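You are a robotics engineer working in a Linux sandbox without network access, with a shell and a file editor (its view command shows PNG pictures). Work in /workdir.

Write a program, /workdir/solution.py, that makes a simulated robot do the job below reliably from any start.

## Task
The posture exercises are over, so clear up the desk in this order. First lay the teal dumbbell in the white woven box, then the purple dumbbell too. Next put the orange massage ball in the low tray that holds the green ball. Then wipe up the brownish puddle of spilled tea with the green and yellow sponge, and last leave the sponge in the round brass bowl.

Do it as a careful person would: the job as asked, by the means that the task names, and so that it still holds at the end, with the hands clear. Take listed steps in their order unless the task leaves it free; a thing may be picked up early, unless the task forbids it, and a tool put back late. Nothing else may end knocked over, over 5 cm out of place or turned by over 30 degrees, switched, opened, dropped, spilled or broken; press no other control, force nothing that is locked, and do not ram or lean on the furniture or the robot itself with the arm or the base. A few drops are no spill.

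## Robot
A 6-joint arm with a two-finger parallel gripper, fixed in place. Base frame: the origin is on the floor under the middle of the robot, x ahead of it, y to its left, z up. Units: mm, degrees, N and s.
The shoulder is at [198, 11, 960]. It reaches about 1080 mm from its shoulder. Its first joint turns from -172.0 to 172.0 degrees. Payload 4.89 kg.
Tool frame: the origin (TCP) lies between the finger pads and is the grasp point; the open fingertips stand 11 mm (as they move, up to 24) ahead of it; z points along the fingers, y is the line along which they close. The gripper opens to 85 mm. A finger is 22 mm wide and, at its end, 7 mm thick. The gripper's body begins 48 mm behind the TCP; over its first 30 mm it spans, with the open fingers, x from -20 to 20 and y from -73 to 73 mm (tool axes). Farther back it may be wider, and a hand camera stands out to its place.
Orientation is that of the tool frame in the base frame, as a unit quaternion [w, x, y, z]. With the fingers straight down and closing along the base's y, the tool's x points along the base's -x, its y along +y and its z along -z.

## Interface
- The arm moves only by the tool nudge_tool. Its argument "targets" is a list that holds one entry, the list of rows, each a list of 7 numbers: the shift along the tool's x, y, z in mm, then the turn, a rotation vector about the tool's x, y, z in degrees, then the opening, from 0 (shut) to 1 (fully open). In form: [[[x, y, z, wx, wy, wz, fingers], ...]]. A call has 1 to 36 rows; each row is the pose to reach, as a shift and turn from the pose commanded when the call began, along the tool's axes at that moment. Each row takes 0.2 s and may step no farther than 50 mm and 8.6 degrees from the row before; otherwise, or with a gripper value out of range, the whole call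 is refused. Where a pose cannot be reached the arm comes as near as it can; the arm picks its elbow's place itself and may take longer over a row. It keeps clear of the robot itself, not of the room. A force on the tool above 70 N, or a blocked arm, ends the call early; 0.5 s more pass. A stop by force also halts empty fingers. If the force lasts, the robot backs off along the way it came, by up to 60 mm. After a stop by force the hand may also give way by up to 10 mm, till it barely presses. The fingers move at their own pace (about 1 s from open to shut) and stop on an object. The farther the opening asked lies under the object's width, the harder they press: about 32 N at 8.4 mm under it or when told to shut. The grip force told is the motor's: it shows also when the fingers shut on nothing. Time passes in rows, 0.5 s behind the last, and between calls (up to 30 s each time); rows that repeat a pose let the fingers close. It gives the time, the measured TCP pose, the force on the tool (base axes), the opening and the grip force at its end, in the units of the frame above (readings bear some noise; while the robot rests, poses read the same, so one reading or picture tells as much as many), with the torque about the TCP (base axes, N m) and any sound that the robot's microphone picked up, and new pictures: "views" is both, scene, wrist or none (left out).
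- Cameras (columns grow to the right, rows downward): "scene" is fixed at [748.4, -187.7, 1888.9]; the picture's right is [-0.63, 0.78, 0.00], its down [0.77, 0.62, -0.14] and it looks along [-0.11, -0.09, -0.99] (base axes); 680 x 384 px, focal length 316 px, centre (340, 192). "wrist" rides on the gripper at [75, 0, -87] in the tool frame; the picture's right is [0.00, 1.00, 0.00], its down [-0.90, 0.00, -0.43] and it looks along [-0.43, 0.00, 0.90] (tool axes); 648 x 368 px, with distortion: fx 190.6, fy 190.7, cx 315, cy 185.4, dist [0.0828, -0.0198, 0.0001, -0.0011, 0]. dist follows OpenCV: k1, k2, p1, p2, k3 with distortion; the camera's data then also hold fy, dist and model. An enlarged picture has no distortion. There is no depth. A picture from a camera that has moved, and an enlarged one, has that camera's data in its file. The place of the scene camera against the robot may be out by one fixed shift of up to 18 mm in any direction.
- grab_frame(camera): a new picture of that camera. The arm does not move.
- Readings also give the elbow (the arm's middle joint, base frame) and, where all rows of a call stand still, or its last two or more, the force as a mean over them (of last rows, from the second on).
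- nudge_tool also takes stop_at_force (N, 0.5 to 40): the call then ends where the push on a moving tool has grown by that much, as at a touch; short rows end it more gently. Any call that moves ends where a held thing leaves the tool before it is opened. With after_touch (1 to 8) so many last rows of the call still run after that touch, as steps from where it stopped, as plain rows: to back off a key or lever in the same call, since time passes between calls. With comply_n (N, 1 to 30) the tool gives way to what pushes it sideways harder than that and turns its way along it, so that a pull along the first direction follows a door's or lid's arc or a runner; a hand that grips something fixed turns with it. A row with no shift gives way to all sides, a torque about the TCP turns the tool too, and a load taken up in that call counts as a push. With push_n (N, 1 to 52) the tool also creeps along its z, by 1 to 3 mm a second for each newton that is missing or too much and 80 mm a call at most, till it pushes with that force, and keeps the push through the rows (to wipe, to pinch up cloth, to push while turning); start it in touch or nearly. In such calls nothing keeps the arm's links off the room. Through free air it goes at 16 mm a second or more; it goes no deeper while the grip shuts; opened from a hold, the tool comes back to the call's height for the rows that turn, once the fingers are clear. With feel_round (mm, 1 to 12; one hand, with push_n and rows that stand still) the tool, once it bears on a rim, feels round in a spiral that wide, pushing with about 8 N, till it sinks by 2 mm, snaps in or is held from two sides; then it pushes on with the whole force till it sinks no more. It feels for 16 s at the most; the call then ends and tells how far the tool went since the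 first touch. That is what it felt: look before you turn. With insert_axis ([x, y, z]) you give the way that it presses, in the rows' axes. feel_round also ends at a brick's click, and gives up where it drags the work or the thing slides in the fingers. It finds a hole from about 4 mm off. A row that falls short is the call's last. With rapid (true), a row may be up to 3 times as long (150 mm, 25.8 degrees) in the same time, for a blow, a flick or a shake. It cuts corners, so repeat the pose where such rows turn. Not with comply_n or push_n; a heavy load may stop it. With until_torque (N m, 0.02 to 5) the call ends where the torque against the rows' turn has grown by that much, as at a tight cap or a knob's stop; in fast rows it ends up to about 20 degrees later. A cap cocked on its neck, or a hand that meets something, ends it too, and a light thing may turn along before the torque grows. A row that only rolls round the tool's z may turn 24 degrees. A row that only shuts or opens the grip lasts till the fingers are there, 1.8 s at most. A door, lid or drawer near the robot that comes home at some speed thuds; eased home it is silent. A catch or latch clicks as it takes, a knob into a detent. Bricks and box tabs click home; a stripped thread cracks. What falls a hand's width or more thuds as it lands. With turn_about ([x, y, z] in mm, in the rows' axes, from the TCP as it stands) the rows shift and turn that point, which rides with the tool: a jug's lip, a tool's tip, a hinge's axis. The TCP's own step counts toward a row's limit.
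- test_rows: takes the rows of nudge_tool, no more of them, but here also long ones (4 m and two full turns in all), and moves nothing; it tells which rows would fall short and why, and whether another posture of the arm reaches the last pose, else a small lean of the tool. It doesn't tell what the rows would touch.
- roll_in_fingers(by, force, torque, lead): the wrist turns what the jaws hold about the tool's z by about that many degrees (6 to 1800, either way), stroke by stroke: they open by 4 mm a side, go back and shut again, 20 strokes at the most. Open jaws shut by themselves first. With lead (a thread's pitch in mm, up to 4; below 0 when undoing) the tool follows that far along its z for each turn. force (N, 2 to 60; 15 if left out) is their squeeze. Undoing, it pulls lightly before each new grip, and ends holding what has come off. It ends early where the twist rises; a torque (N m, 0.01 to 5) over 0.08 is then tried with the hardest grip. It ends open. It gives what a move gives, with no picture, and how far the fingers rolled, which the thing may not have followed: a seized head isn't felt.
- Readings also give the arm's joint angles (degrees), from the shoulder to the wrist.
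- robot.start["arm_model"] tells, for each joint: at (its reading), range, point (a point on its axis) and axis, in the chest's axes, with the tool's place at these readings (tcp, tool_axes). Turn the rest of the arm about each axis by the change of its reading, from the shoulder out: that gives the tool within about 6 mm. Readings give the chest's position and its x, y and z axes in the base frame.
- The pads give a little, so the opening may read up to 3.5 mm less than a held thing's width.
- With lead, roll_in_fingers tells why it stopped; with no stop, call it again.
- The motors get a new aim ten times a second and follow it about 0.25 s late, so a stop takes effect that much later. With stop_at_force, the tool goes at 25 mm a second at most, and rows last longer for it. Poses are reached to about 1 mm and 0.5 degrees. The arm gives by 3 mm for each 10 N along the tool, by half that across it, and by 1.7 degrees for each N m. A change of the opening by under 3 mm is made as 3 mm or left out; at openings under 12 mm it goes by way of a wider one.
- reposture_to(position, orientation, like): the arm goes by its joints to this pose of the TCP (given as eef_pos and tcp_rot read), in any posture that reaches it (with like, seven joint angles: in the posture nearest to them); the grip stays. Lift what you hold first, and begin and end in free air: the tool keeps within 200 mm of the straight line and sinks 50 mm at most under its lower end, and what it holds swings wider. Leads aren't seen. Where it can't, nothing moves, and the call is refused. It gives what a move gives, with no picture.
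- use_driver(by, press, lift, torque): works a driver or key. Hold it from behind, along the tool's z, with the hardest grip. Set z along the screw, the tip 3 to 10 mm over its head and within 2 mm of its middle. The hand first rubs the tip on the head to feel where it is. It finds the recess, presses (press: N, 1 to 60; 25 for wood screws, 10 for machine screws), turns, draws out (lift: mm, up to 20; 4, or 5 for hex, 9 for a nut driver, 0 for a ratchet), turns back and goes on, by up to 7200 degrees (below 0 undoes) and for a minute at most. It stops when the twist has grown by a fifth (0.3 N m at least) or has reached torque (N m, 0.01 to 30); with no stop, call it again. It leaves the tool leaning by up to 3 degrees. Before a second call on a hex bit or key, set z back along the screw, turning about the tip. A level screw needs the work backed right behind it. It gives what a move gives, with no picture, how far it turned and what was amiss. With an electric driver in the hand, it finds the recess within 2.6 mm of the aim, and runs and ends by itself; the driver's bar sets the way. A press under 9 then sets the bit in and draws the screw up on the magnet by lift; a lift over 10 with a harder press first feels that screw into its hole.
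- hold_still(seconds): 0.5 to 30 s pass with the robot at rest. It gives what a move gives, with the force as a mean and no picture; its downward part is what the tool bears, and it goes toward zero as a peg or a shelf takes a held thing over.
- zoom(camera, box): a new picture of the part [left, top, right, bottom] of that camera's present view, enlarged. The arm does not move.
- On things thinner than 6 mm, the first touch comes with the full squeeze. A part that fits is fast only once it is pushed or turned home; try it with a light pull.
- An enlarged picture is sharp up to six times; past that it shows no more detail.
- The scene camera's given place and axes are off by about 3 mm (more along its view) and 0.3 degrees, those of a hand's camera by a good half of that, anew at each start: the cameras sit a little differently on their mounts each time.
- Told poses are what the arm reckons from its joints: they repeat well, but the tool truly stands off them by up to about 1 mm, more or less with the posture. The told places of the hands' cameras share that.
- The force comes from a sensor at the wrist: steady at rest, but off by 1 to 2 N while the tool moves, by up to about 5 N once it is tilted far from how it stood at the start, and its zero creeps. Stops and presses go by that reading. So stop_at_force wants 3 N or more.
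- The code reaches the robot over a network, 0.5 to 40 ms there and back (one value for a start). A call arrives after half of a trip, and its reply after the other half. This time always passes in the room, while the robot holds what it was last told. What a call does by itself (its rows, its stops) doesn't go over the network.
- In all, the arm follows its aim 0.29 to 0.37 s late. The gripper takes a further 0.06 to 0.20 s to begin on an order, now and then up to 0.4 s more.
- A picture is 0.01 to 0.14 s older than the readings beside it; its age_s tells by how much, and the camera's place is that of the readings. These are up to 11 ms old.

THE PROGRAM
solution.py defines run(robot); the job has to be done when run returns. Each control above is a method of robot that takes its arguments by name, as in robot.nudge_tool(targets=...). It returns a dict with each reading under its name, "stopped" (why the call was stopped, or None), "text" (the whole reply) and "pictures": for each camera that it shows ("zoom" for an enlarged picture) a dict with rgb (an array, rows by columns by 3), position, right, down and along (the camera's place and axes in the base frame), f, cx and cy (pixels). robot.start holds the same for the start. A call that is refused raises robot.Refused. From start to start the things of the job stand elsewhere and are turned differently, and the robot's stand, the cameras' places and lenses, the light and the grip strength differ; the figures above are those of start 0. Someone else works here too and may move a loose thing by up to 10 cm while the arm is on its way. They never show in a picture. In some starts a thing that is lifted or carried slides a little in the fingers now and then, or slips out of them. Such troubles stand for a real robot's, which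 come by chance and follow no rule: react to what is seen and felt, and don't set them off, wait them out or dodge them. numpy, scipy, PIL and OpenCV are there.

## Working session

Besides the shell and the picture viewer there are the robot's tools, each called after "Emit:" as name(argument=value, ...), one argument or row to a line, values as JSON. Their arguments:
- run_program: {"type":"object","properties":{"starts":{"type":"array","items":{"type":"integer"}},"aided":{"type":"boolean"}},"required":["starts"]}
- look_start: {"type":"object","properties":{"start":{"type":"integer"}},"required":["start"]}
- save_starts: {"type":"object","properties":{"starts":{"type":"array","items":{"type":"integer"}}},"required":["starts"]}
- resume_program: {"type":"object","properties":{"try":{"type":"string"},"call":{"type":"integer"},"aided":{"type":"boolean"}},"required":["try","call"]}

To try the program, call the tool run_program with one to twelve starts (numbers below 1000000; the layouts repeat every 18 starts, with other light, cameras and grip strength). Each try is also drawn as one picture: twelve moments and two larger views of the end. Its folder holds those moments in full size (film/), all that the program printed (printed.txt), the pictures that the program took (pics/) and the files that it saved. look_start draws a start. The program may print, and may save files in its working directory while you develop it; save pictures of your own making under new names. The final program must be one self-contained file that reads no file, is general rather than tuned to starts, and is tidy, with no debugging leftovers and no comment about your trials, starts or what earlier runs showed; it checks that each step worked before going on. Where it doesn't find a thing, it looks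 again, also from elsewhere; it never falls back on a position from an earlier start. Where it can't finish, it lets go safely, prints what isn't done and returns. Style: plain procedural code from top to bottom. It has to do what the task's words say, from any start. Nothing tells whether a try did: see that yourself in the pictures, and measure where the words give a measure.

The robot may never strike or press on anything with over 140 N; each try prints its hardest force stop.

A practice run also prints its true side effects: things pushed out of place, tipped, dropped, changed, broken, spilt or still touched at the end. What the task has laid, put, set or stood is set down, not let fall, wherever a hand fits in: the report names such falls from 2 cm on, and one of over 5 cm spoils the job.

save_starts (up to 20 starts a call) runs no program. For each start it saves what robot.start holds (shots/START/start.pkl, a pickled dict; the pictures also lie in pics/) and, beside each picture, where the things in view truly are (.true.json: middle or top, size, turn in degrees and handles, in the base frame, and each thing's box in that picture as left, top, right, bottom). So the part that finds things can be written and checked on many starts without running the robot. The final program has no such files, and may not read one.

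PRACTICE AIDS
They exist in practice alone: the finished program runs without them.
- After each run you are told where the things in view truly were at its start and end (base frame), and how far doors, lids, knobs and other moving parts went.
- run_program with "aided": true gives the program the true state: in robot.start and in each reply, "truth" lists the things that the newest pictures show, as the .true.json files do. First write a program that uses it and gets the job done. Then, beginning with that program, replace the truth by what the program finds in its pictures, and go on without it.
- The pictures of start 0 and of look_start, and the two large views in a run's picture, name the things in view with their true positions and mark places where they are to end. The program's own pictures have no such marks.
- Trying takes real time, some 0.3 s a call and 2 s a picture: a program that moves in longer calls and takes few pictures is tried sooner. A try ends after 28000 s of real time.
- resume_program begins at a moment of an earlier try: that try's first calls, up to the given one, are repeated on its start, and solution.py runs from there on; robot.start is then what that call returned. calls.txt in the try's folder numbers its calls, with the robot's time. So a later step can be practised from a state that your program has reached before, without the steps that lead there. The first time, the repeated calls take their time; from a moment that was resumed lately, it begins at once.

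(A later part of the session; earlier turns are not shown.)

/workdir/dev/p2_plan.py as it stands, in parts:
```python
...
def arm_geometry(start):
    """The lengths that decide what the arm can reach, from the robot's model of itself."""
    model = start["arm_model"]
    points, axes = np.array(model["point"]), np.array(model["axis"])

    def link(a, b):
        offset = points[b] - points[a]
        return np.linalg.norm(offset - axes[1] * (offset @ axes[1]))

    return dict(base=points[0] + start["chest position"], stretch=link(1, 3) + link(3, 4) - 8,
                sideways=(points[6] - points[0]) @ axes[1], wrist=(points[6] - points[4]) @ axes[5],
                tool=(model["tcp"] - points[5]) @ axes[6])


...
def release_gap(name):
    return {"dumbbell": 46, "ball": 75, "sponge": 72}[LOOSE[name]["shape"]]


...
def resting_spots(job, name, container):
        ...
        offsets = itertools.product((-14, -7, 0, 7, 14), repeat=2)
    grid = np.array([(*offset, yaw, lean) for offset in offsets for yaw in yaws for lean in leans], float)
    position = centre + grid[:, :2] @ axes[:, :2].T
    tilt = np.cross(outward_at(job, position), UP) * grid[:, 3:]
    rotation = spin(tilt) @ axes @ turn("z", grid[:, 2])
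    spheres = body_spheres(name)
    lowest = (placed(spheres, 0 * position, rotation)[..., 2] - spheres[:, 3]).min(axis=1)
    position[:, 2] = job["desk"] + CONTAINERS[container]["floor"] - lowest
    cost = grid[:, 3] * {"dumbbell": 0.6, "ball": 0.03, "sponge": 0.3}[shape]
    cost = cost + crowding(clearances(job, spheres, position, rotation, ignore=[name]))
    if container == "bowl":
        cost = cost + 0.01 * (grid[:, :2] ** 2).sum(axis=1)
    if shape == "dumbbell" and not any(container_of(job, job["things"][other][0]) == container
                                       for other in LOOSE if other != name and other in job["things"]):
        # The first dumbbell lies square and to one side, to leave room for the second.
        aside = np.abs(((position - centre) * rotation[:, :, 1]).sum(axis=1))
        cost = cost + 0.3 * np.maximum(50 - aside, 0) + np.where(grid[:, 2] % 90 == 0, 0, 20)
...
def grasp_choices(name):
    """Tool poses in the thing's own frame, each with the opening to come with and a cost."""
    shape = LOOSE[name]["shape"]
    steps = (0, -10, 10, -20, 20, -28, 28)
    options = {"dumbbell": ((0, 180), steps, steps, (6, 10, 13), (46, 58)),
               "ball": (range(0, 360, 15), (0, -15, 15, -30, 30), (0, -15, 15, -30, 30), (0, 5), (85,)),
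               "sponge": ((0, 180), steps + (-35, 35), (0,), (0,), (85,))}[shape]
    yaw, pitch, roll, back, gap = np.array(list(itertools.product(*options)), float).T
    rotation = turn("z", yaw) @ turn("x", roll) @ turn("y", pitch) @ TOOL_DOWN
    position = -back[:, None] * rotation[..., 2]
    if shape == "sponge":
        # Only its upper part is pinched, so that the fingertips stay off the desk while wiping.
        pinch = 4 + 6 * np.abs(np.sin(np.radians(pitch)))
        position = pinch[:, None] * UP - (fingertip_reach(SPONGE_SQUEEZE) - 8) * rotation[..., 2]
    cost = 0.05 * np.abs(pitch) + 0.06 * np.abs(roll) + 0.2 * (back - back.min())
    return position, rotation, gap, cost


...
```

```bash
    hide_hand(view, tool_pose(job), job["reading"]["finger_gap"])
    if job["held"]:
        measure_held(job, view)
    return view


def measure_held(job, view):
    """See how the held thing now sits in the fingers, then mark it as hiding what lies behind it."""
    name, pose = job["held"], held_pose(job)
    parts = convex_parts(name)
    count, labels = cv2.connectedComponents((colour_mask(view, name) & view["seen"]).astype(np.uint8))
    expected = silhouette(view, parts, pose)
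    mask = np.isin(labels, [k for k in range(1, count) if expected[labels == k].mean() > 0.3])
    slack = {"dumbbell": (10, 2, 6, 10, 10, 2), "ball": (6, 6, 6, 0, 0, 0), "sponge": (6, 0, 0, 0, 0, 0)}
    fitted = fit_outline(view, parts, mask, pose, slack[LOOSE[name]["shape"]])
    if agreement(view, parts, mask, fitted)[0] > 0.6:
        job["grasp"] = grasp_of(tool_pose(job), fitted)
    view["seen"] = view["seen"] & ~grow(mask, 4)


def locate_loose(job, view, name, near, radius):
    """Update a loose thing's pose from a view; returns the match, or None if it isn't seen well."""
    found = find_loose(view, name, job["desk"], near, radius)
    if found and container_of(job, found["pose"][0]):
        found = find_loose(view, name, level_at(job, found["pose"][0]), found["pose"][0], 60) or found
    if not found or found["quality"] < 0.5:
        return None
    job["things"][name] = found["pose"]
    return found


def locate_container(job, view, name, near, radius):
    """Update a container's pose from a view; tells whether it was seen well."""
    green = job["things"].get("green ball") if name == "tray" else None
    found = find_container(view, name, job["desk"], near, radius, green and green[0])
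    if not found or found["quality"] < CONTAINERS[name]["least_match"] or found["share"] < 0.35:
        return False
    job["things"][name] = found["pose"]
    return True


def update_nearby(job, view, first=None):
    """Follow up the loose things near the hand camera. Returns the match for the one named first, if any."""
    wanted = None
    for name in LOOSE:
        if name != job["held"] and name in job["things"]:
            before = job["things"][name]
            if name == first or np.linalg.norm(before[0][:2] - view["position"][:2]) < 330:
                found = locate_loose(job, view, name, before[0], 150)
                if name == first:
                    wanted = found
                elif found and (found["quality"] < 0.7 or found["share"] < 0.6):
                    job["things"][name] = before
    return wanted


def read_scene(job, view):
    """Find everything anew in a view of the whole desk."""
    middle = job["arm"]["base"] + [650, -150, 0]
    job["things"] = {}
    for name in ("box", "bowl"):
        locate_container(job, view, name, middle, 750)
    for name in LOOSE:
        if name != job["held"]:
            locate_loose(job, view, name, middle, 750)
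    if "green ball" in job["things"]:
        green = job["things"]["green ball"][0]
        locate_container(job, scene_view(job, green, 190), "tray", green, 80)


def survey(job):
    park(job)
    job["scene"] = scene_view(job)
    read_scene(job, job["scene"])


def look_from_above(job, place, height):
    """A view from the hand camera, held as nearly over a place as the arm can."""
    position = np.append(place[:2], job["desk"] + height)
    rotation = facing_outward(job, position)
    if job["held"]:
        rotation = tool_pose(job)[1]
    camera = position - rotation[:, 0] * [75, 75, 0]
    travel(job, (within_reach(job, camera, rotation), rotation))
    return wrist_view(job)


def search_views(job):
    """Views from the hand camera over all of the desk that is in reach."""
    for height, bearing in itertools.product((330, 240), (-18, 10, -46)):
        yield look_from_above(job, job["arm"]["base"] + turn("z", bearing) @ [620, 0, 0], height)


def make_known(job, names):
    """Look from other places for those of the things that the survey missed."""
    views = search_views(job)
    while missing := [name for name in names if name not in job["things"]]:
        view = next(views, None)
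        if view is None:
            raise RuntimeError(f"the {missing[0]} is nowhere to be seen")
        for name in missing:
            if name in LOOSE:
                locate_loose(job, view, name, view["position"], 450)
            elif name != "tray":
                locate_container(job, view, name, view["position"], 400)
            elif "green ball" in job["things"] or locate_loose(job, view, "green ball", view["position"], 450):
                locate_container(job, view, name, job["things"]["green ball"][0], 80)


def calibrate(job):
    """Measure the desk's height and the scene camera's shift with the hand camera."""
    rough = {name: job["things"][name] for name in LOOSE if name in job["things"] and name != "green ball"}
    if len(rough) < 2:
        return
    view = look_from_above(job, np.mean([pose[0] for pose in rough.values()], axis=0) - [30, 0, 0], 280)
    heights, shifts = [], []
    for name, pose in rough.items():
        found = find_loose(view, name, job["desk"], pose[0], 60)
        if found and found["quality"] > 0.7:
            shifts.append((found["pose"][0] - pose[0]) * [1, 1, 0])
            if LOOSE[name]["shape"] == "dumbbell" and found["share"] > 0.85:
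                free = fit_outline(view, convex_parts(name), found["mask"], found["pose"], (30, 30, 30, 0, 0, 10))
                heights.append(free[0][2] - LOOSE[name]["rest"])
    job["measured_desk"] = heights
    if len(shifts) >= 2:
        change = np.median(shifts, axis=0)
        job["scene_shift"] = job["scene_shift"] + change
        job["scene"]["position"] += change
        job["things"] = {name: (pose[0] + change, pose[1]) for name, pose in job["things"].items()}


# ---------------------------------------------------------------- taking and laying down

def take(job, name, container):
    """Grasp a thing in a way that suits the container, and lift it."""
    plan = plan_grasp(job, name, container)
    for _ in range(8):
        if plan is None:
            raise RuntimeError(f"there is no room or reach to grasp the {name}")
        (position, rotation), gap = plan
        job["opening"] = float(gap)
        travel(job, (position - APPROACH * rotation[:, 2], rotation))
        view = wrist_view(job)
        found = update_nearby(job, view, name)
        if not found:
            raise RuntimeError(f"the {name} is not where it was")
        settle_pose(job, view, name, found)
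        plan = plan_grasp(job, name, container)
        if plan and is_at(job, (plan[0][0] - APPROACH * plan[0][1][:, 2], plan[0][1]), 12, 5):
            break
    else:
        raise RuntimeError(f"the {name} keeps changing its place")
    (position, rotation), gap = plan
    job["opening"] = float(gap)
    glide(job, (position - 70 * rotation[:, 2], rotation), 20)
    planned = job["things"][name]
    if not update_nearby(job, wrist_view(job), name) or np.linalg.norm(job["things"][name][0] - planned[0]) > 9:
        raise RuntimeError(f"the {name} has moved")
    if glide(job, (position, rotation), 5, eased=False, stop_at_force=7):
        raise RuntimeError(f"the hand touched something on its way to the {name}")
    set_fingers(job, SPONGE_SQUEEZE if name == "sponge" else 0)
    grasp = grasp_of(tool_pose(job), planned)
    if LOOSE[name]["shape"] == "ball":
        grasp = (TOOL_DOWN @ grasp[1].T @ grasp[0], TOOL_DOWN)
    # The fingers draw the thing into the middle between them.
    closing = grasp[1][:, 1]
    job.update(held=name, grasp=(grasp[0] - closing * (grasp[0] @ closing), grasp[1]), origin=tool_pose(job))
    del job["things"][name]
    if not grip_is_full(job):
        raise RuntimeError(f"the fingers missed the {name}")
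    shift(job, 30 * UP, 10)
    shift(job, 60 * UP)


def settle_pose(job, view, name, found):
    """Allow for a dumbbell that lies aslant on something, as it may after a fall."""
    if LOOSE[name]["shape"] == "dumbbell":
        parts = convex_parts(name)
        free = fit_outline(view, parts, found["mask"], found["pose"], (30, 30, 30, 0, 20, 20))
        differs = free[0][2] - found["pose"][0][2] > 9 or abs(free[1][2, 0]) > 0.12
        if differs and agreement(view, parts, found["mask"], free)[0] > found["quality"] + 0.03:
            job["things"][name] = free


def lower_to_touch(job, position, rotation, early, force):
    """Lower the held thing till it rests; a touch more than early over the expected place is a setback."""
    touched = glide(job, (position + (early + 6) * UP, rotation), 5, eased=False, stop_at_force=force + 2)
    if not touched:
        touched = glide(job, (position - 14 * UP, rotation), 2, eased=False, stop_at_force=force)
    if not touched or tool_pose(job)[0][2] > position[2] + early:
        raise RuntimeError(f"the {job['held']} did not come to rest where it should")


def let_go(job):
    name, pose = job["held"], held_pose(job)
    job["held"] = None
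    job["things"][name] = pose
    set_fingers(job, release_gap(name))
    shift(job, -RELEASE_BACK_OFF * tool_pose(job)[1][:, 2], 10)


def lay_in(job, container):
    """Carry the held thing over the container, measure both again, and set it down inside."""
    name, lift = job["held"], hover_lift(container) * UP

    def plan():
        cost, pose = plan_set_down(job, name, container, resting_spots(job, name, container), job["grasp"])
        if cost > HOPELESS:
            raise RuntimeError(f"there is no room or reach for the {name} in the {container}")
        return pose

    position, rotation = plan()
    for _ in range(8):
        travel(job, (position + lift, rotation))
        for extra in (0, 70, 70):
            if extra:
                shift(job, extra * UP)
            view = wrist_view(job)
            update_nearby(job, view)
            if locate_container(job, view, container, job["things"][container][0], 125):
                break
        else:
            raise RuntimeError(f"the {container} is not where it was")
        position, rotation = plan()
        if is_at(job, (position + lift + (tool_pose(job)[0] - position - lift) * UP, rotation), 15, 6):
            break
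    else:
        raise RuntimeError(f"the {container} keeps changing its place")
    travel(job, (position + lift, rotation))
    early = 30 if container == "bowl" else 12
    lower_to_touch(job, position, rotation, early, 6 if container == "box" else 3)
    let_go(job)
    shift(job, lift + 20 * UP)
    if not update_nearby(job, wrist_view(job), name) or container_of(job, job["things"][name][0]) != container:
        raise RuntimeError(f"the {name} is not seen in the {container}")


def recover(job):
    """After a setback: see whether anything is still held, and draw the hand up into free air."""
    rest(job, 2)
    if job["held"] and not grip_is_full(job):
        job["held"] = None
        job["opening"] = max(job["opening"], job["reading"]["finger_gap"])
    position, rotation = tool_pose(job)
    try:
        if position[2] < job["desk"] + 100 and not job["held"]:
            shift(job, -RELEASE_BACK_OFF * rotation[:, 2], 10)
        shift(job, max(job["desk"] + 205 - tool_pose(job)[0][2], 0) * UP)
    except RuntimeError as setback:
        print("while drawing back:", setback)


def put_back(job):
    """Set a thing that can't be put away down where it was taken from."""
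    position, rotation = job["origin"]
    travel(job, (position + 150 * UP, rotation))
    glide(job, (position - 10 * UP, rotation), 4, eased=False, stop_at_force=4)
    let_go(job)
    shift(job, 150 * UP)


def lies_in(job, name, container):
    return name in job["things"] and container_of(job, job["things"][name][0]) == container


def put_away(job, name, container):
    if job["held"] != name:
        make_known(job, [container, name])
        if lies_in(job, name, container):
            return
        take(job, name, container)
    make_known(job, [container])
    lay_in(job, container)


# ---------------------------------------------------------------- wiping

def locate_tea(job):
    """Find the puddle, with the scene camera or else with the hand camera."""
    middle = job["arm"]["base"] + [650, -150, 0]
    for view in itertools.chain([job["scene"]], search_views(job)):
        wet = find_puddle(view, job["desk"], middle, 700)
        if wet is not None:
            job.update(wet=wet, wiped=wet, room=desk_room(view, job["desk"], wet.mean(axis=0)))
            return
    raise RuntimeError("the puddle is nowhere to be seen")


def tea_left(job, view):
    """The places near the wiped ones at which this view still shows tea."""
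    centre = (job["wiped"].min(axis=0) + job["wiped"].max(axis=0)) / 2
    left = [np.empty((0, 2))]
    for patch in tan_patches(view, job["desk"], centre, np.ptp(job["wiped"], axis=0).max() / 2 + 110, 1.25):
        middle = patch["points"].mean(axis=0)
        on_desk = job["room"] is None or room_at(job["room"], middle) > 8
        if patch["pale_share"] > 0.75 and on_desk and np.linalg.norm(job["wiped"] - middle, axis=1).min() < 80:
            left.append(patch["points"])
    return np.vstack(left)


def wipe_stroke(job, rotation, start, end):
    """Press the sponge on the desk at start and draw it to end."""
    offset, tool = rotation @ job["grasp"][0], rotation @ job["grasp"][1]
    travel(job, (start + offset + 90 * UP, tool))
    glide(job, (start + offset + 28 * UP, tool), 20)
    rest(job, 0.5)
    unloaded = job["reading"]["force"][2]
    fingers = np.vstack(hand_parts(SPONGE_SQUEEZE)[:2])
    lowest = job["desk"] + 5 - (fingers[:, :3] @ tool[2] - fingers[:, 3]).min()
    glide(job, (np.append((start + offset)[:2], lowest), tool), 2.5, eased=False, stop_at_force=4)
    for _ in range(4):
        rest(job, 0.5)
        missing = WIPING_FORCE - (job["reading"]["force"][2] - unloaded)
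        deeper = min(missing, 3, tool_pose(job)[0][2] - lowest)
        if deeper < 0.7:
            break
        shift(job, -deeper * UP)
    if missing > WIPING_FORCE - 2:
        raise RuntimeError("the sponge does not bear on the desk")
    shift(job, end - start, 5, eased=False)
    shift(job, 90 * UP)


def wipe_up(job):
    """Wipe, look and wipe again, till the whole place has had two passes and no tea is seen."""
    if job["wet"] is None:
        locate_tea(job)
    if job["held"] != "sponge":
        make_known(job, ["bowl", "sponge"])
        take(job, "sponge", "bowl")
    direction = None
    for _ in range(8):
        centre = (job["wiped"].min(axis=0) + job["wiped"].max(axis=0)) / 2
        view = look_from_above(job, centre, 230)
        update_nearby(job, view)
        for name in ("bowl", "tray"):
            if name in job["things"] and np.linalg.norm(job["things"][name][0][:2] - centre) < 330:
                locate_container(job, view, name, job["things"][name][0], 125)
        wet = np.vstack([tea_left(job, view), job["wet"]])
        if not len(wet):
            return
        job["wiped"] = np.vstack([job["wiped"], wet])
        plan = plan_strokes(job, wet, direction)
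        if plan is None:
            raise RuntimeError("the puddle is out of reach")
        rotation, direction, strokes = plan
        for start, end in strokes:
            wipe_stroke(job, rotation, start, end)
        job["passes"] += 1
        job["wet"] = job["wiped"] if job["passes"] < 2 else np.empty((0, 2))
    raise RuntimeError("some tea stays on the desk")


# ---------------------------------------------------------------- the job

def attempt(job, words, step, *arguments):
    """Do one step; after each setback draw back, look at everything anew and try again."""
    for tries in range(6):
        try:
            if tries:
                survey(job)
            step(job, *arguments)
            return True
        except (RuntimeError, job["robot"].Refused) as setback:
            print(f"{words}: {setback}")
            recover(job)
    return False


def run(robot):
    job = dict(robot=robot, reading=robot.start, arm=arm_geometry(robot.start), opening=FULL_GAP, held=None, grasp=None,
               desk=USUAL_DESK_HEIGHT, scene_shift=np.zeros(3), things={}, wet=None, room=None, passes=0)
    survey(job)
    calibrate(job)
    steps = [("lay the teal dumbbell in the box", put_away, "teal dumbbell", "box"),
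             ("lay the purple dumbbell in the box", put_away, "purple dumbbell", "box"),
             ("put the orange ball in the tray", put_away, "orange ball", "tray"),
             ("wipe up the tea", wipe_up),
             ("leave the sponge in the bowl", put_away, "sponge", "bowl")]
    undone = []
    for words, step, *arguments in steps:
        if not attempt(job, words, step, *arguments):
            undone.append(words)
            if job["held"] and step is not wipe_up:
                put_back(job)
    survey(job)
    print("Not done: " + "; ".join(undone) if undone else "Done.")
E
python3 - <<'E'
s=open('dev/p0_head.py').read()
s=s.replace('''USUAL_DESK_HEIGHT = 715.0
''','''USUAL_DESK_HEIGHT = 715.0
CLUTTER_HEIGHT = 60.0       # low things of no concern to the job reach this high over the desk
FULL_GAP = 85.0
APPROACH = 130.0            # the hand measures a thing from this far before the grasp
RELEASE_BACK_OFF = 28.0
SPONGE_SQUEEZE = 37.0       # the opening at which the sponge is held
WIPING_FORCE = 6.0
LANE_WIDTH = 60.0
HOPELESS = 150.0            # a plan that costs more would run into something
''')
s=s.replace("floor=10)","floor=10, least_match=0.4)").replace("floor=6)","floor=6, least_match=0.3)").replace("floor=7)","floor=7, least_match=0.5)")
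open('dev/p0_head.py','w').write(s)
E
cat > dev/tail.py <<'E'


# ======== development wrapper ========
import time as _time, pickle as _pickle, traceback as _tb
np.set_printoptions(precision=1, suppress=True, linewidth=200)
_LOG=[]; _J={}; _T={}; _V=[]
def _say(*a):
    j=_J.get('job'); _LOG.append('%5.1f '%(j['reading']['clock'] if j else 0)+' '.join(str(x) for x in a))
def _truth(L):
    for t in L or []:
        n=t['name']; p=np.array(t.get('centre',t.get('top',[0,0,0])),float); y=t.get('yaw',0)
        if n=='dumbbell': n='teal dumbbell' if max(t['size'])>180 else 'purple dumbbell'
        elif n=='massage ball':
            if 'orange ball' not in _T: n='orange ball'
            elif 'green ball' not in _T and np.linalg.norm(p-_T['orange ball'][0])>20 and abs(p[2]-752)<3 and 'tray' in _T and np.linalg.norm(p-_T['tray'][0])<70: n='green ball'
            elif 'green ball' in _T and np.linalg.norm(p-_T['green ball'][0])<20: n='green ball'
            else: n='orange ball'
        elif n=='sponge' and 'corners' in t:
            c=np.array(t['corners'])[:,:2]; a,b=c[1]-c[0],c[2]-c[1]; a=a if a@a>b@b else b; y=np.degrees(np.arctan2(a[1],a[0]))
        n={'woven box':'box','ball tray':'tray','medium metal bowl':'bowl'}.get(n,n)
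        if n in LOOSE or n in CONTAINERS:
            j=_J.get('job')
            if n in _T and j and j['held']!=n and np.linalg.norm(p[:2]-_T[n][0][:2])>4 and (n not in j['things'] or np.linalg.norm(p[:2]-j['things'][n][0][:2])>8): _say('TRUTH MOVED',n,_T[n][0],'->',p)
            _T[n]=(p,y,t.get('tilt',0))
def _err(n,pose):
    if n not in _T: return ''
    d=pose[0]-_T[n][0]
    return 'err %s'%(d if n in LOOSE else d[:2])+('' if 'ball' in n or n=='bowl' else ' %.1f tilt %s'%((heading(pose[1])-_T[n][1]+90)%180-90,_T[n][2]))
class _R:
    def __init__(s,r): s.r=r; s.start=r.start; s.Refused=r.Refused; s.n=0; _truth(r.start.get('truth'))
    def __getattr__(s,k):
        def f(**kw):
            out=getattr(s.r,k)(**kw); s.n+=1; _truth(out.get('truth'))
            if out.get('pictures'):
                j=_J['job']; _V.append(dict(call=s.n,pic=next(iter(out['pictures'].values())),cam=kw.get('camera'),T=dict(_T),job={a:(dict(b) if a=='things' else b) for a,b in j.items() if a not in('robot','scene','reading','room')},reading={a:b for a,b in j['reading'].items() if a not in('pictures',)}))
            if out.get('stopped'): _say('#%d STOP'%s.n,out['stopped'][:130],out['eef_pos'],'F',out['force'],'gap',out['finger_gap'],out['gripper_force'])
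            for key in out:
                if 'reach' in key: _say('#%d SHORT'%s.n,key,out[key])
            return out
        return f
def _wrap(name,after):
    f=globals()[name]
    def g(*a,**k):
        if a and isinstance(a[0],dict) and 'robot' in a[0]: _J['job']=a[0]
        t=_time.process_time(); r=f(*a,**k); after(r,_time.process_time()-t,*a); return r
    globals()[name]=g
def _n(): return '#%d'%_J['job']['robot'].n
def _pl(job,pose): return 'at %s lean %.0f j6 %.0f spare %.0f'%(pose[0],lean_of(pose[1]),posture(job,*pose)[2],posture(job,*pose)[0])
_wrap('park',lambda *a:None)
_wrap('locate_loose',lambda r,t,job,v,n,*a:_say(_n(),' loose',n,*(('q %.2f s %.2f'%(r['quality'],r['share']),r['pose'][0],_err(n,r['pose'])) if r else ('-',))))
_wrap('find_container',lambda r,t,v,n,*a:_say(_n(),' cont',n,*(('q %.2f s %.2f'%(r['quality'],r['share']),r['pose'][0],_err(n,r['pose'])) if r else ('-',))))
_wrap('measure_held',lambda r,t,job,v:_say(_n(),' held',job['held'],'in tool',-job['grasp'][0]@job['grasp'][1],'rot',spin_of(job['grasp'][1]@TOOL_DOWN),_err(job['held'],held_pose(job)),'gap',job['reading']['finger_gap'],job['reading']['gripper_force'],'F',job['reading']['force']))
_wrap('plan_grasp',lambda r,t,job,n,c:_say('plan grasp',n,r and _pl(job,r[0]),r and r[1],'%.1fs'%t))
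_wrap('calibrate',lambda r,t,job:_say('calib',job['scene_shift'],job['desk'],job.get('measured_desk')))
_wrap('lower_to_touch',lambda r,t,job,p,R,*a:_say(_n(),'touch',_pl(job,(p,R)),'dz %.1f'%(tool_pose(job)[0][2]-p[2]),'F',job['reading']['force']))
_wrap('set_fingers',lambda r,t,job,g:_say(_n(),'fingers',g,job['reading']['finger_gap'],job['reading']['gripper_force'],'F',job['reading']['force'],job['reading']['eef_pos']))
_wrap('plan_strokes',lambda r,t,job,w,d:_say('strokes',len(w),r and r[1],r and r[2][...,:2].reshape(-1,4).tolist().__len__(),r and r[2][...,:2].ravel()))
_wrap('tea_left',lambda r,t,job,v:_say(_n(),'tea left mm2',len(r)*1.56,r.mean(0) if len(r) else ''))
_wrap('wipe_stroke',lambda r,t,job,*a:_say(_n(),'stroke done',job['reading']['eef_pos'],job['reading']['gripper_force']))
_wrap('attempt',lambda r,t,job,w,*a:_say('==',w,r))
_print=print
def print(*a): _say('PRINT',*a); _print('%.0fs'%_J['job']['reading']['clock'],*[str(x)[:170] for x in a])
_run=run
def run(robot):
    try: _run(_R(robot))
    except Exception: _say(_tb.format_exc()); raise
    finally:
        open('log.txt','w').write('\n'.join(_LOG)+'\n'); _pickle.dump(_V,open('views.pkl','wb'))
E
cat > dev/build.sh <<'E'
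cd /workdir; cat dev/p0_head.py dev/p1_vision.py dev/p2_plan.py dev/p3_move.py dev/p4_task.py > dev/clean.py
if [ "$1" = clean ]; then cp dev/clean.py solution.py; else cat dev/clean.py dev/tail.py > solution.py; fi
python3 -m py_compile solution.py && wc -l solution.py
E
sh dev/build.sh
cat > dev/t_plan.py <<'E'
import sys,pickle,json,time
sys.path.insert(0,'dev')
from t_scene import truth
exec(open('dev/clean.py').read())
np.set_printoptions(precision=0,suppress=True,linewidth=200)
def mkjob(s):
    st=pickle.load(open(f'shots/{s}/start.pkl','rb'))
    job=dict(reading=st,arm=arm_geometry(st),desk=715.,things={},held=None)
    T=truth(json.load(open(f'shots/{s}/pics/000_scene.true.json'))['things'])
    for n,(p,y) in T.items():
        if n in CONTAINERS: p[2]=715
        job['things'][n]=(p,turn('z',y))
    v=prepare(st['pictures']['scene']); g=find_loose(v,'green ball',721,np.array([700,-200]),650)['pose']
    if 'tray' not in T: job['things']['tray']=find_container(v,'tray',715,g[0],70,g[0])['pose']
    c,R=job['things']['tray']; job['things']['green ball']=(c+R[:,0]*40*np.sign((g[0]-c)@R[:,0])+37.5*UP,np.eye(3))
    return job
if __name__=='__main__':
  for s in range(18):
    job=mkjob(s); st=job['reading']
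    if s<2: print(job['arm'],posture(job,*tool_pose(job)),st['joint angles'])
    o=str(s)
    for n,c in (('teal dumbbell','box'),('purple dumbbell','box'),('orange ball','tray'),('sponge','bowl')):
        t=time.time(); pl=plan_grasp(job,n,c)
        if pl is None: o+=' NOGRASP'; continue
        tool,gap=pl; g=grasp_of(tool,job['things'][n]); hc=min(np.min(x) for x in clearances(job,np.vstack(hand_parts(gap)),*tool,[n]))
        if 'ball' in n: g=(TOOL_DOWN@g[1].T@g[0],TOOL_DOWN)
        del job['things'][n]
        cost,pose=plan_set_down(job,n,c,resting_spots(job,n,c),g)
        if pose is None: o+=' NOPLACE'; continue
        R=pose[1]@g[1].T; P=pose[0]-R@g[0]; C=job['things'][c]
        pc=min(np.min(x) for x in clearances(job,np.vstack(hand_parts(release_gap(n))),*pose)+clearances(job,body_spheres(n),P,R))
        job['things'][n]=(P,R)
        o+=' | %s L%.0f g%.0f c%.0f > %s y%.0f L%.0f/%.0f c%.0f $%.0f %.0fs'%(n[:2],lean_of(tool[1]),gap,min(hc,99),((P-C[0])@C[1])[:2],heading(C[1].T@R),lean_of(pose[1]),180-lean_of(R),pc,cost,time.time()-t)
    print(o)
E
python3 dev/t_plan.py
```

```text
1298 solution.py
{'base': array([ 60.,   0., 960.]), 'stretch': np.float64(808.9540172158099), 'sideways': np.float64(133.90405), 'wrist': np.float64(-100.05946000000002), 'tool': np.float64(242.02659000000003)} (np.float64(157.22921341949552), np.float64(-85.20291067551331), np.float64(-85.20292022490936)) [-85.2, -4.6, 0.0, 105.7, 101.1, 90.0, -85.3]
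0 | te L22 g58 c30 > [-40.   0.] y90 L30/8 c9 $22 1s | pu L20 g58 c19 > [-40. -16.] y165 L27/8 c-25 $589 1s | or L15 g85 c43 > [-36.  -8.] y56 L40/40 c3 $33 0s | sp L28 g85 c99 > [ 7. -7.] y135 L28/0 c9 $5 0s
{'base': array([ 60.,  -0., 960.]), 'stretch': np.float64(808.9952798349559), 'sideways': np.float64(133.94804000000002), 'wrist': np.float64(-100.03587999999999), 'tool': np.float64(242.08737000000002)} (np.float64(48.51334018121247), np.float64(-82.15073243183116), np.float64(-82.15073243183116)) [-82.1, 3.6, 0.0, 83.6, 87.2, 90.0, -82.2]
1 NOPLACE NOPLACE | or L15 g85 c55 > [-36.  -8.] y55 L40/40 c3 $34 0s | sp L20 g85 c99 > [-14.  -7.] y-164 L44/24 c0 $59 0s
2 | te L28 g58 c17 > [-30.   0.] y90 L28/0 c16 $10 1s | pu L0 g58 c11 > [-40. -48.] y-166 L16/16 c-26 $699 1s | or L15 g85 c44 > [-36.  -8.] y-142 L40/40 c1 $72 0s | sp L20 g85 c99 > [-7. -0.] y-0 L20/0 c10 $3 1s
3 | te L30 g58 c25 > [-30.  24.] y-0 L30/0 c16 $10 2s | pu L10 g58 c25 > [-30.  -8.] y-89 L24/16 c5 $35 1s | or L0 g85 c17 > [-36.  -8.] y56 L32/32 c3 $37 0s | sp L20 g85 c99 > [ 0. -7.] y90 L20/0 c10 $3 0s
4 | te L20 g58 c41 > [50. -0.] y90 L20/0 c16 $2 2s | pu L28 g58 c13 > [-50.   8.] y75 L28/0 c13 $3 1s | or L0 g85 c85 > [-36.  -8.] y56 L32/32 c3 $33 0s | sp L20 g85 c99 > [  0. -14.] y44 L35/16 c12 $9 0s
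5 | te L20 g58 c62 > [-50.   0.] y-90 L20/0 c16 $2 2s | pu L28 g58 c52 > [50. -8.] y75 L28/0 c13 $3 2s | or L0 g85 c61 > [36.  0.] y-138 L24/24 c4 $16 0s | sp L20 g85 c99 > [7. 0.] y-150 L28/8 c10 $7 0s
6 | te L20 g58 c22 > [-50.   0.] y90 L20/0 c16 $2 3s | pu L28 g58 c35 > [50. -8.] y75 L28/0 c13 $3 3s | or L0 g85 c56 > [-32.  -0.] y-137 L24/24 c4 $23 0s | sp L20 g85 c99 > [7. 0.] y180 L20/0 c10 $3 1s
7 | te L28 g58 c44 > [-30.   0.] y-90 L28/0 c16 $10 1s | pu L0 g58 c11 > [-40. -48.] y-166 L16/16 c-26 $699 1s | or L15 g85 c54 > [-32.   0.] y-139 L32/32 c4 $37 0s | sp L10 g85 c99 > [-7. -7.] y91 L42/32 c11 $12 0s
8 | te L28 g58 c36 > [-30.   0.] y-90 L28/0 c16 $10 1s | pu L14 g58 c16 > [-50. -16.] y-151 L25/16 c-15 $461 1s | or L0 g85 c64 > [-36.  -8.] y56 L32/32 c3 $37 0s NOPLACE
9 | te L28 g58 c49 > [-30.   0.] y-90 L28/0 c17 $10 1s | pu L0 g58 c11 > [-40. -48.] y-166 L16/16 c-26 $699 1s | or L0 g85 c86 > [-36.  -8.] y56 L32/32 c3 $37 0s | sp L20 g85 c99 > [ -0. -14.] y166 L35/16 c12 $9 0s
10 NOPLACE NOPLACE | or L0 g85 c43 > [-40.  -8.] y-156 L40/40 c2 $52 0s | sp L28 g85 c99 > [14. -0.] y180 L28/0 c10 $5 0s
11 | te L28 g58 c58 > [-30.   0.] y90 L28/0 c16 $10 1s | pu L14 g58 c10 > [-10.  16.] y14 L30/16 c-3 $125 1s | or L0 g85 c38 > [-36.  -0.] y139 L32/32 c2 $44 0s | sp L20 g85 c99 > [0. 0.] y180 L20/0 c8 $5 0s
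12 | te L22 g58 c40 > [-50.   0.] y-60 L30/8 c5 $81 1s | pu L10 g58 c27 > [-30. -48.] y164 L25/16 c-20 $722 1s NOPLACE NOPLACE
13 NOPLACE NOPLACE | or L15 g85 c53 > [-36.  -8.] y54 L40/40 c3 $33 0s | sp L35 g85 c99 > [14.  0.] y0 L35/0 c8 $7 0s
14 NOPLACE NOPLACE | or L15 g85 c17 > [-36.  -8.] y55 L40/40 c3 $33 0s | sp L28 g85 c82 > [  0. -14.] y90 L28/0 c10 $5 0s
15 | te L20 g58 c34 > [-50.   0.] y90 L20/0 c16 $2 3s | pu L28 g58 c50 > [50. -8.] y-105 L28/0 c13 $3 2s | or L0 g85 c44 > [-36.   0.] y-46 L16/16 c4 $14 0s NOPLACE
16 | te L20 g58 c29 > [-50.   0.] y90 L20/0 c16 $2 3s | pu L28 g58 c33 > [50. -8.] y-105 L28/0 c13 $3 3s | or L0 g85 c73 > [-36.  -0.] y-137 L24/24 c3 $32 0s | sp L20 g85 c99 > [0. 0.] y-165 L20/0 c8 $5 1s
17 | te L22 g58 c13 > [-50.   0.] y120 L30/8 c5 $81 1s NOPLACE | or L15 g85 c57 > [-36.  -8.] y-142 L40/40 c1 $101 0s NOPLACE
```

```bash
cd /workdir; sed -i 's/wrist=(points\[6\] - points\[4\]) @ axes\[5\]/wrist=abs((points[6] - points[4]) @ axes[5])/' dev/p2_plan.py; sh dev/build.sh; wc -l dev/p*.py; python3 dev/t_plan.py | tail -19
```

```text
1298 solution.py
  122 dev/p0_head.py
  282 dev/p1_vision.py
  290 dev/p2_plan.py
  128 dev/p3_move.py
  408 dev/p4_task.py
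 1230 total
0 | te L10 g58 c37 > [-50.  -0.] y90 L10/0 c16 $1 1s | pu L20 g58 c19 > [60. -0.] y75 L20/0 c21 $1 1s | or L0 g85 c45 > [-36.   0.] y44 L16/16 c6 $10 0s | sp L0 g85 c99 > [0. 0.] y150 L0/0 c14 $1 0s
{'base': array([ 60.,  -0., 960.]), 'stretch': np.float64(808.9952798349559), 'sideways': np.float64(133.94804000000002), 'wrist': np.float64(100.03587999999999), 'tool': np.float64(242.08737000000002)} (np.float64(199.76547598867353), np.float64(-82.15073243183116), np.float64(-82.15073243183116)) [-82.1, 3.6, 0.0, 83.6, 87.2, 90.0, -82.2]
1 | te L10 g58 c46 > [-50.  -0.] y90 L10/0 c16 $2 2s | pu L10 g58 c12 > [40. -8.] y-90 L10/0 c18 $2 1s | or L0 g85 c65 > [-36.   0.] y44 L16/16 c6 $10 0s | sp L10 g85 c99 > [0. 0.] y180 L10/0 c12 $2 0s
2 | te L10 g58 c36 > [-50.   0.] y90 L10/0 c16 $1 1s | pu L0 g58 c11 > [30.  8.] y90 L0/0 c14 $1 1s | or L0 g85 c41 > [-36.   0.] y-45 L8/8 c5 $11 0s | sp L0 g85 c99 > [0. 0.] y0 L0/0 c14 $1 0s
3 | te L10 g58 c21 > [-50.   0.] y90 L10/0 c16 $1 1s | pu L0 g58 c20 > [30.  8.] y-90 L0/0 c14 $1 1s | or L0 g85 c17 > [-36.   0.] y44 L16/16 c6 $10 0s | sp L0 g85 c99 > [0. 0.] y90 L0/0 c14 $1 0s
4 | te L10 g58 c34 > [50. -0.] y90 L10/0 c16 $1 1s | pu L20 g58 c18 > [-60.   0.] y75 L20/0 c21 $1 1s | or L0 g85 c85 > [-36.   0.] y44 L16/16 c6 $10 0s | sp L0 g85 c99 > [0. 0.] y60 L0/0 c14 $1 0s
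5 | te L10 g58 c62 > [-50.   0.] y-90 L10/0 c16 $1 1s | pu L0 g58 c25 > [30.  8.] y90 L0/0 c14 $1 1s | or L0 g85 c61 > [36.  0.] y-136 L16/16 c6 $10 0s | sp L0 g85 c99 > [0. 0.] y180 L0/0 c14 $1 0s
6 | te L10 g58 c15 > [-50.   0.] y90 L10/0 c16 $1 1s | pu L0 g58 c11 > [30.  8.] y90 L0/0 c14 $1 1s | or L0 g85 c56 > [-36.  -0.] y-45 L8/8 c5 $11 1s | sp L0 g85 c99 > [0. 0.] y165 L0/0 c14 $1 0s
7 | te L10 g58 c32 > [-50.   0.] y-90 L10/0 c16 $1 1s | pu L0 g58 c11 > [30.  8.] y90 L0/0 c14 $1 1s | or L0 g85 c55 > [-36.   0.] y-45 L8/8 c5 $11 0s | sp L0 g85 c99 > [0. 0.] y75 L0/0 c14 $1 0s
8 | te L10 g58 c27 > [-50.   0.] y-90 L10/0 c16 $1 1s | pu L10 g58 c15 > [60. -0.] y-105 L10/0 c16 $1 1s | or L0 g85 c64 > [-36.   0.] y44 L16/16 c6 $10 0s | sp L20 g85 c99 > [0. 7.] y-90 L20/0 c10 $3 1s
9 | te L10 g58 c59 > [-50.   0.] y-90 L10/0 c16 $1 1s | pu L0 g58 c11 > [30.  8.] y90 L0/0 c14 $1 1s | or L0 g85 c86 > [-36.   0.] y44 L16/16 c6 $10 0s | sp L0 g85 c99 > [0. 0.] y120 L0/0 c14 $1 0s
10 | te L10 g58 c43 > [50.  0.] y90 L10/0 c16 $2 1s | pu L22 g58 c99 > [-50.  -0.] y75 L22/0 c14 $2 2s | or L0 g85 c43 > [-36.  -0.] y-135 L0/0 c5 $12 0s | sp L0 g85 c99 > [0. 0.] y180 L0/0 c14 $1 0s
11 | te L10 g58 c60 > [-50.   0.] y90 L10/0 c16 $1 1s | pu L0 g58 c16 > [30.  8.] y90 L0/0 c14 $1 1s | or L0 g85 c38 > [-36.  -0.] y135 L0/0 c5 $12 0s | sp L0 g85 c99 > [0. 0.] y165 L0/0 c14 $1 0s
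12 | te L10 g58 c36 > [-50.   0.] y-90 L10/0 c16 $1 1s | pu L0 g58 c11 > [30.  8.] y90 L0/0 c14 $1 1s | or L0 g85 c56 > [-36.   0.] y44 L16/16 c6 $10 0s | sp L10 g85 c99 > [0. 0.] y-0 L26/16 c11 $7 0s
13 | te L10 g58 c36 > [-50.  -0.] y90 L10/0 c16 $1 1s | pu L10 g58 c70 > [40. -8.] y90 L10/0 c18 $2 1s | or L0 g85 c77 > [-36.   0.] y44 L16/16 c6 $10 0s | sp L0 g85 c99 > [0. 0.] y-15 L0/0 c14 $1 0s
14 | te L10 g58 c50 > [-50.   0.] y-90 L10/0 c16 $1 1s | pu L0 g58 c34 > [30. -8.] y-90 L0/0 c14 $2 1s | or L0 g85 c22 > [-36.   0.] y44 L16/16 c6 $10 0s | sp L0 g85 c89 > [0. 0.] y90 L0/0 c14 $1 0s
15 | te L10 g58 c40 > [-50.   0.] y90 L10/0 c16 $1 1s | pu L0 g58 c29 > [30.  8.] y-90 L0/0 c14 $1 1s | or L0 g85 c44 > [-36.   0.] y-45 L0/0 c5 $12 0s | sp L10 g85 c99 > [0. 0.] y90 L10/0 c12 $2 1s
16 | te L10 g58 c32 > [-50.   0.] y-90 L10/0 c16 $1 1s | pu L0 g58 c19 > [30.  8.] y-90 L0/0 c14 $1 1s | or L0 g85 c73 > [-36.  -0.] y-135 L0/0 c5 $12 1s | sp L0 g85 c99 > [0. 0.] y-165 L0/0 c14 $1 0s
17 | te L10 g58 c24 > [-50.   0.] y90 L10/0 c16 $1 1s | pu L0 g58 c18 > [30.  8.] y-90 L0/0 c14 $1 1s | or L0 g85 c57 > [-36.  -0.] y-45 L8/8 c5 $11 1s | sp L28 g85 c75 > [ -0. -14.] y90 L28/0 c10 $5 0s
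```

```bash
cd /workdir; sed -i 's/"ball": 75, "sponge": 72/"ball": 72, "sponge": 72/; s/"ball": 0.03, "sponge": 0.3/"ball": 0.2, "sponge": 0.3/; s/(0, -15, 15, -30, 30), (0, 5), (85,))/(0, -15, 15, -30, 30), (4, 8), (85,))/' dev/p2_plan.py; sh dev/build.sh
```

```text
1298 solution.py
```

Emit:
run_program(
  starts=[0],
  aided=true,
)

```text
start 0: the program ran to its end; ended at 266 s after 137 calls; force stops 0; side effects: none; picture: runs/007_start0/film.png
truly, at the start (base frame, mm): dumbbell middle [673.0, -210.0, 748.0], turned 10.0 degrees; woven box middle [669.0, -585.0, 782.0], turned -86.0 degrees; dumbbell middle [702.0, -370.0, 741.0], turned -9.0 degrees; massage ball middle [776.0, -96.0, 746.0], turned 72.0 degrees; ball tray top [905.0, -188.0, 721.0], turned -85.0 degrees; sponge middle [636.0, -99.0, 731.0]; medium metal bowl middle [859.0, 85.0, 748.0], turned 33.0 degrees
truly, at the end (base frame, mm): dumbbell middle [665.0, -534.0, 756.0], turned 3.0 degrees; woven box middle [669.0, -585.0, 782.0], turned -86.0 degrees; dumbbell middle [672.0, -635.0, 749.0], turned -12.0 degrees; massage ball middle [899.0, -150.0, 752.0], turned 42.0 degrees; ball tray top [905.0, -188.0, 721.0], turned -85.0 degrees; sponge middle [859.0, 86.0, 747.0]; medium metal bowl middle [859.0, 85.0, 748.0], turned 33.0 degrees
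truly, parts that move: timer dial turns from 0 (shut) to 270 (open) degrees: 0 at the start, 0 to 0 on the way, 0 at the end; start key slides from 0 (shut) to 2 (open) mm: -0 at the start, -0 to -0 on the way, -0 at the end
265s Done.
```

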